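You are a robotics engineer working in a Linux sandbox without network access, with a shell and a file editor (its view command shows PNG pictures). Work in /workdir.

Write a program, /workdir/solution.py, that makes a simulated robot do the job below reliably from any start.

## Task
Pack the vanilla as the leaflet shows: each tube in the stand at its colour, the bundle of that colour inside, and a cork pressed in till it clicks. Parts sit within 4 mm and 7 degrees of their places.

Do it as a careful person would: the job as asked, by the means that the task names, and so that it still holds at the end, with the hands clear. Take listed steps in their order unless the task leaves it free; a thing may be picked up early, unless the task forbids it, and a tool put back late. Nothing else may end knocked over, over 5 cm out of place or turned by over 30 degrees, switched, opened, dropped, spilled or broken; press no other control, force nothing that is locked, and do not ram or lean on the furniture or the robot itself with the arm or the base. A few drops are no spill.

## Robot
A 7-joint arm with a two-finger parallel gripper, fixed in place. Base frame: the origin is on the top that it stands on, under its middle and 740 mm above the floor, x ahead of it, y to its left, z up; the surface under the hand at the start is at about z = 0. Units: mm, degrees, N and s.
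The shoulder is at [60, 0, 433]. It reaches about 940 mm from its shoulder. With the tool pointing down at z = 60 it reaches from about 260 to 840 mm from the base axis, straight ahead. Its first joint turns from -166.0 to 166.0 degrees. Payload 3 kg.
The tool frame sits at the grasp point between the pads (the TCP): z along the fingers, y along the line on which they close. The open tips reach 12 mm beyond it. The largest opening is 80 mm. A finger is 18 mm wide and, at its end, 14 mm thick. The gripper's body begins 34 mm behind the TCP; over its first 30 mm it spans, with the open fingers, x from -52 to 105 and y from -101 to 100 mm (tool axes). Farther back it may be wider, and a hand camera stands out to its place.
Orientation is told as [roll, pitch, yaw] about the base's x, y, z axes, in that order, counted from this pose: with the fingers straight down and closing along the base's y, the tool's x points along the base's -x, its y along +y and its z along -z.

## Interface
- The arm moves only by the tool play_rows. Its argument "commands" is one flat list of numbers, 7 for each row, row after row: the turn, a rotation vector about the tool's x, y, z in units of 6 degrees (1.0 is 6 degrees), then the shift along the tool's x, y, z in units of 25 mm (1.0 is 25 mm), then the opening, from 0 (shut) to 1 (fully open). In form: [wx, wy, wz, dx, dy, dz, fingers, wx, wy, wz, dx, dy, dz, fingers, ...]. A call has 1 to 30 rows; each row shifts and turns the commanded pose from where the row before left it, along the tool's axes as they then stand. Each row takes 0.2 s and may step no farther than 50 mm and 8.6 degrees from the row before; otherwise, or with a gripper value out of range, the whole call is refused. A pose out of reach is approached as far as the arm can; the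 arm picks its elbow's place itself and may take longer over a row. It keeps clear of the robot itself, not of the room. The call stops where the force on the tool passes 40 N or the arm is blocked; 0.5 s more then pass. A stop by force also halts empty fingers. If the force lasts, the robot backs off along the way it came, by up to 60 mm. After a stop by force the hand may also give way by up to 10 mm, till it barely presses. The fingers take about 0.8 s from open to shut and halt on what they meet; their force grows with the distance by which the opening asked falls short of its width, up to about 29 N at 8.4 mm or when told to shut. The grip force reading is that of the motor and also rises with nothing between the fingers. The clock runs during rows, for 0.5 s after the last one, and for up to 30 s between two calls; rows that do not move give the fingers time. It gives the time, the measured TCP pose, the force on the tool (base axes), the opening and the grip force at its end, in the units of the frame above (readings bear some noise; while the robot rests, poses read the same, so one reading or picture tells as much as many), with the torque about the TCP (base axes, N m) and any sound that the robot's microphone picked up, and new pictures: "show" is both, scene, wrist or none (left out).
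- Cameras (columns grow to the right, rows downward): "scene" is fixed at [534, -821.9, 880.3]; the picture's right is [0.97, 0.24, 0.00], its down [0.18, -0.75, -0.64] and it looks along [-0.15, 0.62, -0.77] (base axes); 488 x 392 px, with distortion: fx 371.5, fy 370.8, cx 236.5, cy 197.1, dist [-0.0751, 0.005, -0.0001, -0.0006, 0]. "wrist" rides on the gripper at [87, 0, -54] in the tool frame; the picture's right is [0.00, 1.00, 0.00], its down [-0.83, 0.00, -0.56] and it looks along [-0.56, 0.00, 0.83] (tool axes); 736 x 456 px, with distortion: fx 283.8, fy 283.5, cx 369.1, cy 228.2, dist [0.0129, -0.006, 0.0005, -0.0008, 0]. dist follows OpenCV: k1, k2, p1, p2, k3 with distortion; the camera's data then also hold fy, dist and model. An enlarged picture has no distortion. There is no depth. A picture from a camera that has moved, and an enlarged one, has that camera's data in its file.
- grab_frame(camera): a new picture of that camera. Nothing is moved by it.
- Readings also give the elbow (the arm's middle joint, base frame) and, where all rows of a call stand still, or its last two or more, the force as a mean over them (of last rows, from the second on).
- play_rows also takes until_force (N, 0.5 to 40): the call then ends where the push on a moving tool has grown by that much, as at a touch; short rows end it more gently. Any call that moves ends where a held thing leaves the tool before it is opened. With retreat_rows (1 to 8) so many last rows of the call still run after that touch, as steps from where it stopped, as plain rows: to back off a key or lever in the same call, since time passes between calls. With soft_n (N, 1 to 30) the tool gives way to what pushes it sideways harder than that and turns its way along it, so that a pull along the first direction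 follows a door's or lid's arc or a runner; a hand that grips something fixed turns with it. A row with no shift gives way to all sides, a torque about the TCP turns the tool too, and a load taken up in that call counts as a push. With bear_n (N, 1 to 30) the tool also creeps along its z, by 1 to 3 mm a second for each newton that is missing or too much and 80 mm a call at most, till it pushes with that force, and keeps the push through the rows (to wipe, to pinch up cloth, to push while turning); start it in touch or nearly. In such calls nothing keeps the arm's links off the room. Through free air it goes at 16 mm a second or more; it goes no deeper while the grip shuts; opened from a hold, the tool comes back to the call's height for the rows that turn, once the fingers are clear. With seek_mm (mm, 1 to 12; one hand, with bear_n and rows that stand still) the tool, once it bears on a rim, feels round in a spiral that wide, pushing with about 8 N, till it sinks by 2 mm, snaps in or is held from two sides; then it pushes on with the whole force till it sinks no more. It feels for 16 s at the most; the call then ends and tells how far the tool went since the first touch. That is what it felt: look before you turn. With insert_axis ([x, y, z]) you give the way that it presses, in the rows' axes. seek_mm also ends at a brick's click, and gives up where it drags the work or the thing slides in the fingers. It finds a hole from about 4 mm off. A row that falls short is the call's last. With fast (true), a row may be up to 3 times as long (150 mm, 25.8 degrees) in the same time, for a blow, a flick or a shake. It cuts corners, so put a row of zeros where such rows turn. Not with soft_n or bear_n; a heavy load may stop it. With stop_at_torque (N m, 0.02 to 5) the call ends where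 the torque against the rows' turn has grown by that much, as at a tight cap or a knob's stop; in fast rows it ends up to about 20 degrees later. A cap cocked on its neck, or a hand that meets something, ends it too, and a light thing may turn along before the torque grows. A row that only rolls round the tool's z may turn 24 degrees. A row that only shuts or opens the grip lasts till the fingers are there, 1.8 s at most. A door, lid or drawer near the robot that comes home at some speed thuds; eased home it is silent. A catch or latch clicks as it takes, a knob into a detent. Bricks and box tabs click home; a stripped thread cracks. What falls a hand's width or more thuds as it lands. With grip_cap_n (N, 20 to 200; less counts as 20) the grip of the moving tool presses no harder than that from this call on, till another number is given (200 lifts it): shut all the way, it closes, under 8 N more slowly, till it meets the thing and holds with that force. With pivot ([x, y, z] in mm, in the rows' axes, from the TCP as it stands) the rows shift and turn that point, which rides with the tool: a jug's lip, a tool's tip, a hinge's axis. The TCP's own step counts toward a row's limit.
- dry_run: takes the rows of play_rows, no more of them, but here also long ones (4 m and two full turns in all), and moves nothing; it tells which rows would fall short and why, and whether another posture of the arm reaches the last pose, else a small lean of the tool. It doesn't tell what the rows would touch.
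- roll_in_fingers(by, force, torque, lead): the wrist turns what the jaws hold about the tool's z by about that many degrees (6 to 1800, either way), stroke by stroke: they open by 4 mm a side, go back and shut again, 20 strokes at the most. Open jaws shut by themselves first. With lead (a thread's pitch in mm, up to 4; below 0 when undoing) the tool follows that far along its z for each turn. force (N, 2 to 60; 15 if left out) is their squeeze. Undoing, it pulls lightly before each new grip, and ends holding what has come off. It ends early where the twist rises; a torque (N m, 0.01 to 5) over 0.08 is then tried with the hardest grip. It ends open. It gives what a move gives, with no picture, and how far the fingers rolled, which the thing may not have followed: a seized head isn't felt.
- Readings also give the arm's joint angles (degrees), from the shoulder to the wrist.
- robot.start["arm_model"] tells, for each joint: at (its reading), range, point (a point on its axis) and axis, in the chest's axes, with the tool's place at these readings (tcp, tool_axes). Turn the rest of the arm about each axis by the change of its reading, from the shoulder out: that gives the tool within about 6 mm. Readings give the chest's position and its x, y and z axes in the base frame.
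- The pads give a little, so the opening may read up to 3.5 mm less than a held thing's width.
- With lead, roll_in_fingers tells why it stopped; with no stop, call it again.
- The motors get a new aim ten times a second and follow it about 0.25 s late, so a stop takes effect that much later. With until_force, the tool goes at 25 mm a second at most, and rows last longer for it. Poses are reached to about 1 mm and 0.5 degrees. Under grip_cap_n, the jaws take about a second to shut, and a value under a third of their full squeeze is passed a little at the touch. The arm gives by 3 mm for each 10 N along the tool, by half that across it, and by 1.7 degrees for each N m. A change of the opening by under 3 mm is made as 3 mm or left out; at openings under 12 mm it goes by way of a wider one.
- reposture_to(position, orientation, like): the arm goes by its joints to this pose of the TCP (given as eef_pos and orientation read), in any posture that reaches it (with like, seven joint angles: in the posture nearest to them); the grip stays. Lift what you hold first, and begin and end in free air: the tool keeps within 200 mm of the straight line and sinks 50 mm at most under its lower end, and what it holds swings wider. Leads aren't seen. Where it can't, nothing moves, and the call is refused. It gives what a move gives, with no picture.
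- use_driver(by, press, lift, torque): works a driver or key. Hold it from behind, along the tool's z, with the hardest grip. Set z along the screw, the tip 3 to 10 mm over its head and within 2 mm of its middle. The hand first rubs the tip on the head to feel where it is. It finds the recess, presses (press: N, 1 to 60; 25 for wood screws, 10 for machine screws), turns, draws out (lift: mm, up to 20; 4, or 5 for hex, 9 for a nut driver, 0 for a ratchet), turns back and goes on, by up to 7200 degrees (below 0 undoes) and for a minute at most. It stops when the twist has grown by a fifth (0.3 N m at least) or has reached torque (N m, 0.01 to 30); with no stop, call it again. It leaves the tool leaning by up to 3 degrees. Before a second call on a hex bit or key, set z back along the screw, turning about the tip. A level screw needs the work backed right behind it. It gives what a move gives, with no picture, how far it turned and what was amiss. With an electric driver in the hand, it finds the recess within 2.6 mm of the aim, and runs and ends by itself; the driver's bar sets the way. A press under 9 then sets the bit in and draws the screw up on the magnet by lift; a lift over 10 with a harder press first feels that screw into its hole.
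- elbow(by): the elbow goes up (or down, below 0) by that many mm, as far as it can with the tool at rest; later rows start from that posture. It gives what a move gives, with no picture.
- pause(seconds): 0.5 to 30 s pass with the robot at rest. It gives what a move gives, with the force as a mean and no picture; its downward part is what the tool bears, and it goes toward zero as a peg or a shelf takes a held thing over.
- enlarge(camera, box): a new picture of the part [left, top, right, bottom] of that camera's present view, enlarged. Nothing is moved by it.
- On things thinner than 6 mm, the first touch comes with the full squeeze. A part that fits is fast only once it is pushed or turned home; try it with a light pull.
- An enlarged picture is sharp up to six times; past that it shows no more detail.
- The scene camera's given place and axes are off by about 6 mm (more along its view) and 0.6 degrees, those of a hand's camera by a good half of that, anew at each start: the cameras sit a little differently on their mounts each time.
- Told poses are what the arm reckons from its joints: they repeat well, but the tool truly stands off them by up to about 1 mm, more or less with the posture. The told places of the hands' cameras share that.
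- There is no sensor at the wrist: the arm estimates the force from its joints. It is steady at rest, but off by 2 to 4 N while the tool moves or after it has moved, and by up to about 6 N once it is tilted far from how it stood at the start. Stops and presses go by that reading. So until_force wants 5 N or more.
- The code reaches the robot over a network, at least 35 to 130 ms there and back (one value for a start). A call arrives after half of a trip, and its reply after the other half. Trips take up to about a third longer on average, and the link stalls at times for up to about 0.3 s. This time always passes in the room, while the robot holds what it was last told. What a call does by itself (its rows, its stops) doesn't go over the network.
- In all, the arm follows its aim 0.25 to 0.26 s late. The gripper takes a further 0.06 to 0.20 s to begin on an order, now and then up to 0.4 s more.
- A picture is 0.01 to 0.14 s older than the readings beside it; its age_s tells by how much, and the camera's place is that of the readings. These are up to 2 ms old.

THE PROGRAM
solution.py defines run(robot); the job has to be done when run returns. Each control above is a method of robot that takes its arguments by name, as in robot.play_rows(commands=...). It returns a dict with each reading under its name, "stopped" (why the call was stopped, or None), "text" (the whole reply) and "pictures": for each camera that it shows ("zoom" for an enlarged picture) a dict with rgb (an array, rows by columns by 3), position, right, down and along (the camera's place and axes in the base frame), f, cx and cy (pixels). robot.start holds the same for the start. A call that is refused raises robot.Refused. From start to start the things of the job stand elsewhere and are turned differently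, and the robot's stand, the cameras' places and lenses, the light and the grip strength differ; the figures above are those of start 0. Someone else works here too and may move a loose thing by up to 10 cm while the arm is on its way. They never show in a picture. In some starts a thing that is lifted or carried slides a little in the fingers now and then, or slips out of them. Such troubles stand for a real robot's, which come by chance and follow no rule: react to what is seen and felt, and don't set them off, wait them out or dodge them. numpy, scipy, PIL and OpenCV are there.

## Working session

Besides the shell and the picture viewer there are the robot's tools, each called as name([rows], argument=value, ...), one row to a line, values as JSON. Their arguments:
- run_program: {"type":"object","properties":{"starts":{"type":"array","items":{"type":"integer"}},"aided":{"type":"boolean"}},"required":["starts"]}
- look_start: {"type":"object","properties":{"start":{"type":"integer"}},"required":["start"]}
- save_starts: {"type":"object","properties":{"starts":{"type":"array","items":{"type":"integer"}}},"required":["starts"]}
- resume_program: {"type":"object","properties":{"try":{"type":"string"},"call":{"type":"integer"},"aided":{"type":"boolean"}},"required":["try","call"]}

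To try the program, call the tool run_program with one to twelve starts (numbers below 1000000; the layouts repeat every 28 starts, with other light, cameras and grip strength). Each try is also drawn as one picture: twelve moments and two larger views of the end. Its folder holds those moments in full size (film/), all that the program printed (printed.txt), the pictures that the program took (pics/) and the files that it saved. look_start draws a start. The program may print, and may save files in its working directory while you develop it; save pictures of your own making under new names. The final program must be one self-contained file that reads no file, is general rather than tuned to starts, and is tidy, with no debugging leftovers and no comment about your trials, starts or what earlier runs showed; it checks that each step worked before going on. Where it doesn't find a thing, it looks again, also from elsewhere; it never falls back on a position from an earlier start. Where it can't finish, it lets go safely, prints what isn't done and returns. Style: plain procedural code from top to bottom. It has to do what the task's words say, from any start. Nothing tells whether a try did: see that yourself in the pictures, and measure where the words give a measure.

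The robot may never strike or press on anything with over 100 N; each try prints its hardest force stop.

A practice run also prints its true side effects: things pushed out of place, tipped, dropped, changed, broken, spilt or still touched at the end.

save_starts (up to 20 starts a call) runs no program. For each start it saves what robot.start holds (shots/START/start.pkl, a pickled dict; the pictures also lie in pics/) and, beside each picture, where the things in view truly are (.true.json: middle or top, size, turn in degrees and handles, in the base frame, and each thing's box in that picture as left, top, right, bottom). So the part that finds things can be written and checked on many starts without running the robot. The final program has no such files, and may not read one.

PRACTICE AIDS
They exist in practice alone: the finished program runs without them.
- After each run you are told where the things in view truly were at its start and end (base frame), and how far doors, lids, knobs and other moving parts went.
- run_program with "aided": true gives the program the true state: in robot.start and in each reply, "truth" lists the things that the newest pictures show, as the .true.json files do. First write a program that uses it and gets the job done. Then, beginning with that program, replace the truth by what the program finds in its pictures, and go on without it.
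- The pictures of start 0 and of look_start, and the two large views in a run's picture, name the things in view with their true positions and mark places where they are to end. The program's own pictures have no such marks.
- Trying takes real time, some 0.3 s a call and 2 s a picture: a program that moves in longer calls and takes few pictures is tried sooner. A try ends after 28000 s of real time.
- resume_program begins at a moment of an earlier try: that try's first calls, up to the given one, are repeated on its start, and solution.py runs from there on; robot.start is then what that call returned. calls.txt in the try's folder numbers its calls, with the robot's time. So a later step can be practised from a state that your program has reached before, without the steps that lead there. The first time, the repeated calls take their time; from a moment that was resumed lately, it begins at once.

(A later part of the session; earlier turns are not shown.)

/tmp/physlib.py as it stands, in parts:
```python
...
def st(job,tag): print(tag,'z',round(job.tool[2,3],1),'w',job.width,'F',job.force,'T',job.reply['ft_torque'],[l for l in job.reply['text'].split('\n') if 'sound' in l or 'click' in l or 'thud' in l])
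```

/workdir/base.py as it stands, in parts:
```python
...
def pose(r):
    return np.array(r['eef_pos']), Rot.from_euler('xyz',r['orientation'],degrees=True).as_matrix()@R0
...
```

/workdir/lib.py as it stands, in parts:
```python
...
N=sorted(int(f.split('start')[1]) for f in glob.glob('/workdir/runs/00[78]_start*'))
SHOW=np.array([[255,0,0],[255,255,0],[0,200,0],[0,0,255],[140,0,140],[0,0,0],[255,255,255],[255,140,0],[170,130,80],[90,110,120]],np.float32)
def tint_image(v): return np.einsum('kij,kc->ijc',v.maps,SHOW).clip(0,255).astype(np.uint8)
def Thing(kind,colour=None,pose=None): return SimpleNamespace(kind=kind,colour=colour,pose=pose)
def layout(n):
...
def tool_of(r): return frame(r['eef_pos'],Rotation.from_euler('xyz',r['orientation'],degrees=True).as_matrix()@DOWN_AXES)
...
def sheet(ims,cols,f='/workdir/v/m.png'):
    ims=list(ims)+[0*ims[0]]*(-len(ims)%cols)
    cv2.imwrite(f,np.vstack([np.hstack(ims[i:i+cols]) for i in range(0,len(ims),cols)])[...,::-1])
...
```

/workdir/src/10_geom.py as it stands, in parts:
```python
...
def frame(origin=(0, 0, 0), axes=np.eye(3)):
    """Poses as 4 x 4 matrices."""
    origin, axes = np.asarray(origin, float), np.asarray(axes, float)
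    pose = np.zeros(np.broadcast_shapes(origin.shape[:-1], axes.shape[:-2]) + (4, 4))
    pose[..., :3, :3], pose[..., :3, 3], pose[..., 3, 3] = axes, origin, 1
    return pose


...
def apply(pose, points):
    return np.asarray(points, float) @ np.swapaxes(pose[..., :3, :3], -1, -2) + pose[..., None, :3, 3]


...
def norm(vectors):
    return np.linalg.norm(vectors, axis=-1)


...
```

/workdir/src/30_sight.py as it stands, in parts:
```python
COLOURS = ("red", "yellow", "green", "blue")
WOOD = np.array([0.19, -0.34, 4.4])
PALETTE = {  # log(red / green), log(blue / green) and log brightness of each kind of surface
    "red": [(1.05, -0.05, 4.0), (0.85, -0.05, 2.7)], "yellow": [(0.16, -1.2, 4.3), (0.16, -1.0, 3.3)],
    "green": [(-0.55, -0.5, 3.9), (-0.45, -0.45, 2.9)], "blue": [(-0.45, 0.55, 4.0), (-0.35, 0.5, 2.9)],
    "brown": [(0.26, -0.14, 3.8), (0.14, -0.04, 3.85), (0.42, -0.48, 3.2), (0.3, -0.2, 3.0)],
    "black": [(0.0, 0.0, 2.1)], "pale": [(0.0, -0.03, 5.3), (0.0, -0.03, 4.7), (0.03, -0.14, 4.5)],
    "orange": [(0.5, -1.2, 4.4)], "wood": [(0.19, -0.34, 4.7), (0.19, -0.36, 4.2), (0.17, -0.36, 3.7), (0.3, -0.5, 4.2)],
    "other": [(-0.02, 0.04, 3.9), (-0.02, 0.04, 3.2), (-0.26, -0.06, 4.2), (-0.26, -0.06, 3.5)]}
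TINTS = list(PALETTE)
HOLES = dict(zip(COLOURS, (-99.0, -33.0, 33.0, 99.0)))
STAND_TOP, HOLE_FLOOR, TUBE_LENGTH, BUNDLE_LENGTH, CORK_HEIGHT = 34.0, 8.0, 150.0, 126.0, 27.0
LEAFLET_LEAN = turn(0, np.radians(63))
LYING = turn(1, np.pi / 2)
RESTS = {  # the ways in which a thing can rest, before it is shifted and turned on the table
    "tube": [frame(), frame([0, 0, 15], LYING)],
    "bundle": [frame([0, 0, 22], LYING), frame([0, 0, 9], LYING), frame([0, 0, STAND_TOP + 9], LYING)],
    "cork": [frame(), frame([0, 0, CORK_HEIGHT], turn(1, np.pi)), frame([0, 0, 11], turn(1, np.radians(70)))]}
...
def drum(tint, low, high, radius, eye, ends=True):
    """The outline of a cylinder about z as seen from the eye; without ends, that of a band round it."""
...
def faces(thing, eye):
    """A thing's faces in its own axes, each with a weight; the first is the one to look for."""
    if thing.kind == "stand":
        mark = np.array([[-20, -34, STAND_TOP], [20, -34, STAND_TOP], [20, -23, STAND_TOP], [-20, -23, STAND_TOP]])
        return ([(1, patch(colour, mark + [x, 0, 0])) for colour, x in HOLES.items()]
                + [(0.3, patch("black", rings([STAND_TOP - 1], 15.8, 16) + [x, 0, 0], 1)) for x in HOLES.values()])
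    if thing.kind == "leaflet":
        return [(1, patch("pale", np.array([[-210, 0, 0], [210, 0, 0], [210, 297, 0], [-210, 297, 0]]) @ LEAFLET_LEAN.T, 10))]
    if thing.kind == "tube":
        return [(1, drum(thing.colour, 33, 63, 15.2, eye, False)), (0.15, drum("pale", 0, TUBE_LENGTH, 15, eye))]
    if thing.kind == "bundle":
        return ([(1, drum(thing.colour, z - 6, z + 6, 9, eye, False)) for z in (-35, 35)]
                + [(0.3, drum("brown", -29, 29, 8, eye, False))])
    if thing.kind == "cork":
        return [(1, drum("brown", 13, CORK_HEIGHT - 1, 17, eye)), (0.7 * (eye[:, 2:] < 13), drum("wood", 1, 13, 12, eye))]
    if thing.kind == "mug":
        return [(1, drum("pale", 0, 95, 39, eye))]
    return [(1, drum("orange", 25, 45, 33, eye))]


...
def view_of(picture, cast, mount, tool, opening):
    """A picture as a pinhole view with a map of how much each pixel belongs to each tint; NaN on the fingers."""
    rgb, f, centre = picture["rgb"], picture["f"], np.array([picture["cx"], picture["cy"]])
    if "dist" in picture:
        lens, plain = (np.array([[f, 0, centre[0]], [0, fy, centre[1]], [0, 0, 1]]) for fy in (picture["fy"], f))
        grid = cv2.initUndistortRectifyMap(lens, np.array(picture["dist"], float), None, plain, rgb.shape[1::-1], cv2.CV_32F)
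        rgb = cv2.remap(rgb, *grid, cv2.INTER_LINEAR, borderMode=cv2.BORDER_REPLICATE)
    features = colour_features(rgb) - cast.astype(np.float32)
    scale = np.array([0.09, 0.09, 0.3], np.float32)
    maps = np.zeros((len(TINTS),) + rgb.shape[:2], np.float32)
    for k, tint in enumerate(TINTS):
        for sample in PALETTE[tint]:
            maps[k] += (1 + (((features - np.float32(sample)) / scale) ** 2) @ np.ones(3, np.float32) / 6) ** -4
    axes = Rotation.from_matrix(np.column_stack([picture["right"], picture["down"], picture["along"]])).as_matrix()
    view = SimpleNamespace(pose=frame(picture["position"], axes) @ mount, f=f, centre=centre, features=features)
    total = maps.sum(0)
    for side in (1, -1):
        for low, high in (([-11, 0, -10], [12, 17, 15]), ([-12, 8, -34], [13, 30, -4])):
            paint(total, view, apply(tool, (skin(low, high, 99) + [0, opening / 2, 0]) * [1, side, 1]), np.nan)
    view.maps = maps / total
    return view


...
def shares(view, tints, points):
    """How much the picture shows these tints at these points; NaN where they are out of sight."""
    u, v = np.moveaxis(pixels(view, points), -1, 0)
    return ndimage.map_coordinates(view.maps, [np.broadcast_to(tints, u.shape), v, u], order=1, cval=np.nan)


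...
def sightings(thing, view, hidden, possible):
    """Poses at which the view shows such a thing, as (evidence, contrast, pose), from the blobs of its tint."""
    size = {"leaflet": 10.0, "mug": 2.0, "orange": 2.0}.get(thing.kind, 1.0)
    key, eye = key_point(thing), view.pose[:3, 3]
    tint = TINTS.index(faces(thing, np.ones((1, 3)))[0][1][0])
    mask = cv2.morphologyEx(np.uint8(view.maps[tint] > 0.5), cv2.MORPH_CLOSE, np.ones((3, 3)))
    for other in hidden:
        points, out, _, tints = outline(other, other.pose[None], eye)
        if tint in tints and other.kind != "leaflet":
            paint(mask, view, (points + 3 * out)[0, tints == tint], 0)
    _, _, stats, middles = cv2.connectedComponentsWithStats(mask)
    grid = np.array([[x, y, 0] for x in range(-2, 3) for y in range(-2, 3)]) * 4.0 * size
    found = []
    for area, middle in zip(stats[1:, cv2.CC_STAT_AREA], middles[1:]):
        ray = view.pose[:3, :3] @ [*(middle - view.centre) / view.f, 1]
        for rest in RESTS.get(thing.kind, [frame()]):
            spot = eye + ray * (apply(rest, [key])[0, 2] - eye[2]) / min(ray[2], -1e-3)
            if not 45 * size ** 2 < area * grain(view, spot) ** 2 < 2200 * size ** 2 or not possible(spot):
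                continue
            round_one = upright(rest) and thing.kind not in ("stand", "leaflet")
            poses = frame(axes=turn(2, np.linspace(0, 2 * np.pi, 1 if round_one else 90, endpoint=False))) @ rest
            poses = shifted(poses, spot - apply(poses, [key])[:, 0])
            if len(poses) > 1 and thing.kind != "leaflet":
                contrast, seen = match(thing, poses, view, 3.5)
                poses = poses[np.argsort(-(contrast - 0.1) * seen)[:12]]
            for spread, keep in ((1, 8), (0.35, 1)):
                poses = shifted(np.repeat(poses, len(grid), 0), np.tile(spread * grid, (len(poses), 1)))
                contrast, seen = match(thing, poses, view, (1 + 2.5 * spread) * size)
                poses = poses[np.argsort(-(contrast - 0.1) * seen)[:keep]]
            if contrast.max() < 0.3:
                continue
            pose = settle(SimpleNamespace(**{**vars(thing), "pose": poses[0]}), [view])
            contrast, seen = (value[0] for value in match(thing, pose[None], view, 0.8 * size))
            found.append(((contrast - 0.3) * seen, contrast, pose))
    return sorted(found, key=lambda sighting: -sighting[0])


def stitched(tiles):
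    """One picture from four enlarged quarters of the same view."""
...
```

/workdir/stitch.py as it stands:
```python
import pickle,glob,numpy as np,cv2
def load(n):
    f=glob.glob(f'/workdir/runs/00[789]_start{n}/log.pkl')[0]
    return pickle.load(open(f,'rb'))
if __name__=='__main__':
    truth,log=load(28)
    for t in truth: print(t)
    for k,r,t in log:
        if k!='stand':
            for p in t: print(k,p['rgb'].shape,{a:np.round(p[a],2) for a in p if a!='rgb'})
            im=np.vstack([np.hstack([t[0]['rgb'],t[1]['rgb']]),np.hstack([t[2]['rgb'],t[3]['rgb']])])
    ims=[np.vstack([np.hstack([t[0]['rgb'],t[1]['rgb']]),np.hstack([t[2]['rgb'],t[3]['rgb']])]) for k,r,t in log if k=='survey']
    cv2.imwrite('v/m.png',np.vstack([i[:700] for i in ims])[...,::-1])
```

```bash
cd /workdir && python3 - <<'EOF'
s=open('src/30_sight.py').read()
a=s.index('PALETTE = {');b=s.index('HOLES =')
s=s[:a]+'''PALETTE = {  # log(red / green), log(blue / green) and log brightness of each kind of surface
    "red": [(1.05, -0.05, 4.0), (0.85, -0.05, 2.7), (0.65, -0.04, 4.1)],
    "yellow": [(0.16, -1.25, 4.3), (0.16, -1.0, 3.3), (0.14, -0.85, 3.9)],
    "green": [(-0.55, -0.5, 3.9), (-0.45, -0.45, 2.9), (-0.28, -0.3, 3.9)],
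    "blue": [(-0.45, 0.55, 4.0), (-0.35, 0.5, 2.9), (-0.28, 0.32, 4.1)],
    "lid": [(0.23, -0.12, 3.7), (0.3, -0.23, 3.55), (0.13, -0.04, 3.95), (0.33, -0.23, 3.95)],
    "bark": [(0.4, -0.5, 3.1), (0.31, -0.42, 2.75), (0.3, -0.2, 3.0)],
    "black": [(0.0, 0.0, 2.1)],
    "pale": [(0.0, -0.03, 5.3), (0.0, -0.03, 4.7), (0.03, -0.14, 4.5)],
    "orange": [(0.5, -1.2, 4.4), (0.45, -0.9, 4.6)],
    "wood": [(0.19, -0.34, 4.7), (0.19, -0.35, 4.25), (0.19, -0.36, 3.75), (0.3, -0.5, 4.2)],
    "grey": [(-0.02, 0.04, 3.9), (-0.02, 0.04, 3.2), (-0.26, -0.04, 4.2), (-0.26, -0.04, 3.5)]}
MIXES = {"brown": ("lid", "bark"), "glass": COLOURS + ("lid", "pale", "grey")}
TINTS = list(PALETTE) + list(MIXES)
'''+s[b:]
s=s.replace('''        return [(1, drum(thing.colour, 33, 63, 15.2, eye, False)), (0.15, drum("pale", 0, TUBE_LENGTH, 15, eye))]''','''        return [(1, drum(thing.colour, 36, 66, 15, eye, False)), (0.35 * (not thing.held), drum("glass", 0, TUBE_LENGTH, 14, eye))]''')
s=s.replace('''for z in (-35, 35)]
                + [(0.3, drum("brown", -29, 29, 8, eye, False))])''','''for z in (-TIE, TIE)]
                + [(0.3, drum("brown", 6 - TIE, TIE - 6, 8, eye, False))])''')
s=s.replace('''        return [(1, drum("brown", 13, CORK_HEIGHT - 1, 17, eye)), (0.7 * (eye[:, 2:] < 13), drum("wood", 1, 13, 12, eye))]''','''        height = eye[:, 2:]
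        return [(0.6, drum("brown", 13, 25, 17, eye)), (0.6 * (height > 13 + 0.4 * norm(eye)[:, None]), drum("lid", 24, 25, 17, eye)),
                (0.4 * (height < 13), drum("wood", 1, 13, 12, eye))]''')
s=s.replace("CORK_HEIGHT = 34.0, 8.0, 150.0, 126.0, 27.0","TIE, CORK_HEIGHT = 34.0, 8.0, 150.0, 126.0, 33.5, 27.0")
s=s.replace('''    for k, tint in enumerate(TINTS):
        for sample in PALETTE[tint]:
            maps[k] += (1 + (((features - np.float32(sample)) / scale) ** 2) @ np.ones(3, np.float32) / 6) ** -4
''','''    planes = np.ascontiguousarray(np.moveaxis(features / scale, -1, 0))
    for k, samples in enumerate(PALETTE.values()):
        for sample in samples:
            distance = sum((plane - value) ** 2 for plane, value in zip(planes, np.float32(sample) / scale))
            maps[k] += 1 / np.square(np.square(1 + distance / 6))
    total = maps.sum(0)
    for mix, tints in MIXES.items():
        maps[TINTS.index(mix)] = sum(maps[TINTS.index(tint)] for tint in tints)
''')
s=s.replace('''    total = maps.sum(0)
    for side''','''    for side''')
s=s.replace("np.uint8(view.maps[tint] > 0.5)","np.uint8(view.maps[tint] > (0.3 if thing.kind == \"tube\" else 0.55))")
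s=s.replace("if not 45 * size","if not 30 * size")
s=s.replace('''            found.append(((contrast - 0.3) * seen, contrast, pose))''','''            found.append(((contrast - 0.3) * seen * (0.8 if unusual else 1), contrast, pose))''')
s=s.replace("for rest in RESTS.get(thing.kind, [frame()]):","for unusual, rest in enumerate(RESTS.get(thing.kind, [frame()])):")
open('src/30_sight.py','w').write(s)
s=open('lib.py').read()
s=s.replace("[140,0,140],[0,0,0]","[140,0,140],[80,20,60],[0,0,0]").replace("[90,110,120]]","[90,110,120],[0,0,0],[0,0,0]]").replace("v.maps,SHOW","np.nan_to_num(v.maps),SHOW").replace("pose=pose)","pose=pose,held=False)")
open('lib.py','w').write(s)
EOF
cat > tsurvey.py <<'EOF'
from lib import *
def one(n):
    log=load(n)[1];truth=layout(n);out=f'{n} '
    cast,mount,res=pickle.load(open(f'/tmp/cal{n}.pkl','rb'))
    V=[view_of(stitched(t),cast,mount,tool_of(r),80) for k,r,t in log if k=='survey']
    stand=Thing('stand',None,res['stand']);t0=time.time()
    s=sorted([x for v in V for x in sightings(Thing('leaflet'),v,[],lambda p:norm(p[:2]-stand.pose[:2,3])<700)],key=lambda x:-x[0])
    L=s[0][2];inv=np.linalg.inv(L)
    def ok(p):
        x,y,z=apply(inv,[p])[0];return norm(p[:2])<1150 and y<260 and abs(x)<700 and not(abs(x)<215 and y>z*.5-10)
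    for kind,name in (('bundle','tied'),('tube','label')):
        out+=f' |{kind[0]}'
        for col in COLOURS:
            t=[t for t in truth if name in t['name'] and col in t['name']][0]
            s=sorted([x for v in V for x in sightings(Thing(kind,col),v,[stand],ok)],key=lambda x:-x[0])
            e=[norm(apply(x[2],[[0,0,75*(kind=='tube')]])[0]-t['centre']) for x in s];bad=[x[0] for x,d in zip(s,e) if d>40]
            out+=(f" {s[0][0]:.0f}/{s[0][1]*100:.0f}/{e[0]:.0f}"+(f"({bad[0]:.0f})" if bad and bad[0]>0 else '')) if s else ' NONE'
    s=sorted([x for v in V for x in sightings(Thing('cork'),v,[stand],ok)],key=lambda x:-x[0]);got=[]
    C=np.array([t['centre'] for t in truth if 'cork' in t['name']]);out+=' |c'
    for x in s:
        p=apply(x[2],[[0,0,13.5]])[0]
        if all(norm(p-g)>25 for g in got) and len(got)<5: got.append(p);out+=f" {x[0]:.0f}/{x[1]*100:.0f}/{norm(C-p).min():.0f}"+('' if x[2][2,2]>.9 else 'X')
    return out+f' {time.time()-t0:.0f}s'
from multiprocessing import Pool
with Pool(2) as p:
    for o in p.imap(one,[int(a) for a in sys.argv[1:]] or N): print(o)
EOF
export OMP_NUM_THREADS=1 OPENBLAS_NUM_THREADS=1; time python3 tsurvey.py 2>&1 | tail -24
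```

```text
28  |b 81/80/4(8) 70/73/4 86/83/3 85/82/4 |t 58/69/1(10) 24/45/1 56/66/1 39/52/1 |c 47/68/2 34/56/1 34/56/1 24/48/1 4/39/209X 16s
29  |b 63/69/0 53/62/0(2) 82/80/1 77/77/1 |t 71/65/1 41/57/1 10/37/1 52/56/1(8) |c 40/62/2 38/60/1 32/56/2 31/54/2 3/36/126X 13s
30  |b 75/76/2 66/70/4(2) 77/77/2(2) 69/73/3(1) |t 51/54/6 -13/11/67 70/62/5(7) 53/54/7(1) |c 41/63/7 31/54/4 25/50/3 20/45/4 3/37/96X 20s
31  |b 56/64/2(22) 30/49/1 78/77/2 76/76/2 |t 40/65/3(4) NONE 52/57/2 25/44/1 |c 40/62/1 36/60/7 31/55/5 27/51/1 4/38/204X 14s
32  |b 49/60/2 27/46/1 66/73/2 75/76/2(4) |t 36/50/1 34/49/1 42/52/1 36/49/2(0) |c 42/63/3 28/52/2 25/50/2 18/45/4 10/51/104X 16s
33  |b 71/73/5 45/58/5 79/78/6(4) 77/77/0 |t -0/30/63 43/55/2 66/73/1 26/44/1(2) |c 38/60/3 36/59/6 33/55/2 26/50/1 5/42/121X 17s
34  |b 53/62/1(1) 26/46/2 54/62/1 75/76/1(5) |t 36/47/1 75/68/2 40/52/2 56/60/2(3) |c 37/59/2 36/59/2 35/58/3 35/58/2 5/41/128X 12s
35  |b 50/68/2 30/53/24 72/74/2 81/80/3 |t 44/52/2(2) 41/53/1 NONE 33/47/2 |c 44/66/2 39/61/5 33/55/3 31/54/2 3/56/178X 12s
36  |b 69/72/5 32/50/1 83/81/6 78/78/2(1) |t 44/52/7 40/52/1 50/59/7 9/36/1052(9) |c 39/61/5 34/59/7 28/52/1 25/50/3 8/42/629X 15s
37  |b 69/72/1 48/59/1 82/80/1 79/78/1 |t 50/56/2 -4/27/2 44/54/2 40/50/1 |c 38/59/1 37/59/2 32/56/1 19/45/1 4/39/193X 14s
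38  |b 70/73/5(4) 35/51/3 84/81/5(19) 86/83/4 |t 56/63/2 54/58/4 27/79/1 NONE |c 38/61/5 36/58/2 32/55/4 26/50/3 6/43/201X 18s
39  |b 68/72/1(10) 39/54/1(2) 62/68/0 73/75/1 |t 62/58/3 75/64/2(12) 56/59/1(10) 48/52/4 |c 39/62/2 36/58/3 33/56/1 17/43/2 13/40/213 21s
41  |b 61/67/1 30/53/24 67/71/2 70/73/1 |t 56/58/1 13/38/2 NONE 30/46/1 |c 40/61/1 35/62/2 34/58/4 34/56/2 3/36/136X 16s
42  |b 68/71/2(1) 42/56/4(3) 24/68/5 73/74/2 |t 28/66/3 NONE 32/47/2 17/39/1 |c 33/57/1 30/53/2 29/54/2 21/47/1 6/42/782X 16s
43  |b 77/77/2 63/69/3(5) 79/79/2 75/76/1 |t 65/60/2(8) 70/76/3 66/61/4(9) 52/53/2(5) |c 34/58/4 32/56/3 31/54/1 28/51/3 4/39/155X 12s
44  |b 73/75/4 33/50/4 79/78/4 76/77/1 |t 46/55/3 -0/30/2 27/47/3 22/42/2(13) |c 36/62/2 32/56/4 30/53/3 24/48/1 9/49/617X 14s
46  |b 63/69/1 65/70/3 81/79/2 65/70/2 |t 58/58/4 71/64/4(3) 64/61/4 72/63/6(4) |c 31/54/3 25/49/2 19/45/2 13/40/5 3/37/232X 20s
47  |b 74/75/2(2) 54/63/3(4) 68/71/2 73/74/2 |t 77/65/2(0) 77/65/4(7) NONE NONE |c 43/63/2 37/60/3 33/55/3 19/45/2 9/37/227 19s
50  |b 70/73/2 69/72/3(2) 73/75/4 68/72/2(8) |t 56/57/3 73/65/4 74/66/4(9) 46/60/5 |c 36/58/5 34/56/3 30/53/3 19/45/3 13/41/259 18s
51  |b 73/75/2 43/56/1 85/82/2 83/81/1(1) |t 49/68/2 43/55/1 19/41/1 28/48/1(7) |c 44/65/3 42/64/2 42/64/4 25/50/2 9/44/988X 15s
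52  |b 62/68/3(1) 67/71/3(15) 62/68/4(22) 69/72/3 |t 61/60/4 79/67/5(12) 59/60/4 35/50/5 |c 40/61/6 39/60/2 29/53/3 18/44/2 2/34/239X 20s
53  |b 71/74/1 54/63/1(4) 70/73/1(4) 69/73/1 |t 41/49/2 88/70/2(12) NONE 35/46/1 |c 42/63/2 37/60/2 37/59/1 12/43/9X -1/29/129X 19s
real	3m29.069s
user	6m32.091s
sys	0m6.029s
```

```bash
cd /workdir && cat > t.py <<'EOF'
from lib import *
def one(n):
    log=load(n)[1]
    cast,mount,res=pickle.load(open(f'/tmp/cal{n}.pkl','rb'))
    V=[view_of(stitched(t),cast,mount,tool_of(r),80) for k,r,t in log if k=='survey']
    s=sorted([x for v in V for x in sightings(Thing('leaflet'),v,[],lambda p:norm(p[:2]-res['stand'][:2,3])<700)],key=lambda x:-x[0]);L=s[0][2]
    X,Y=np.meshgrid(np.arange(-1100,1100,5.),np.arange(400,-800,-5.));P=apply(L,np.stack([X,Y,0*X],-1))
    W=np.nanmax([np.nan_to_num(shares(v,TINTS.index('wood'),P),nan=-1) for v in V],0)
    m=cv2.morphologyEx(np.uint8(W>.5),cv2.MORPH_OPEN,np.ones((9,9)));k,lab,st,_=cv2.connectedComponentsWithStats(m)
    sp=apply(np.linalg.inv(L),[res['stand'][:3,3],[0,0,0]]);i,j=int((400-sp[0,1])/5),int((sp[0,0]+1100)/5)
    b=np.bincount(lab[i-30:i+30,j-30:j+30].ravel())[1:].argmax()+1;x,y,w,h=st[b,:4]
    return f'{n}: x{x*5-1100}..{(x+w)*5-1100} y{400-(y+h)*5}..{400-y*5} stand{sp[0,:2].round().astype(int)} base{sp[1,:2].round().astype(int)}',cv2.resize(np.uint8(np.where(W<0,80,W*255)),None,fx=.7,fy=.7)
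from multiprocessing import Pool
with Pool(2) as p: R=p.map(one,N)
print('; '.join(r[0] for r in R));sheet([np.dstack([r[1]]*3) for r in R],6)
EOF
export OMP_NUM_THREADS=1 OPENBLAS_NUM_THREADS=1; time python3 t.py 2>&1 | tail -24
```

```text
28: x-640..660 y-605..220 stand[  49 -187] base[-347 -438]; 29: x-725..620 y-640..260 stand[-162 -303] base[-383 -513]; 30: x-665..630 y-610..210 stand[ -24 -223] base[ 525 -495]; 31: x-605..695 y-615..205 stand[ 124 -248] base[-309 -497]; 32: x-630..670 y-605..220 stand[  64 -307] base[-282 -489]; 33: x-645..670 y-590..250 stand[  33 -192] base[-296 -415]; 34: x-720..575 y-640..260 stand[ -40 -199] base[-448 -453]; 35: x-585..715 y-555..270 stand[ 103 -187] base[-287 -437]; 36: x-690..630 y-625..240 stand[ -18 -170] base[-270 -496]; 37: x-625..685 y-590..255 stand[  33 -181] base[-267 -422]; 38: x-705..610 y-585..260 stand[ -40 -278] base[-343 -475]; 39: x-655..650 y-605..215 stand[  81 -169] base[ 548 -489]; 41: x-655..660 y-595..250 stand[ -50 -242] base[-342 -485]; 42: x-645..680 y-605..245 stand[ -17 -171] base[-375 -455]; 43: x-725..590 y-595..285 stand[ -53 -108] base[ 493 -423]; 44: x-650..650 y-580..245 stand[  17 -178] base[-254 -464]; 46: x-700..610 y-600..225 stand[  -2 -205] base[ 297 -496]; 47: x-650..650 y-605..215 stand[ -10 -238] base[ 550 -491]; 50: x-605..680 y-585..290 stand[  37 -167] base[ 536 -377]; 51: x-630..700 y-570..295 stand[  62 -229] base[-229 -426]; 52: x-560..755 y-610..210 stand[ 119 -190] base[ 584 -356]; 53: x-635..685 y-595..250 stand[  49 -176] base[ 560 -490]
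real	0m46.658s
user	1m13.810s
sys	0m6.036s
```

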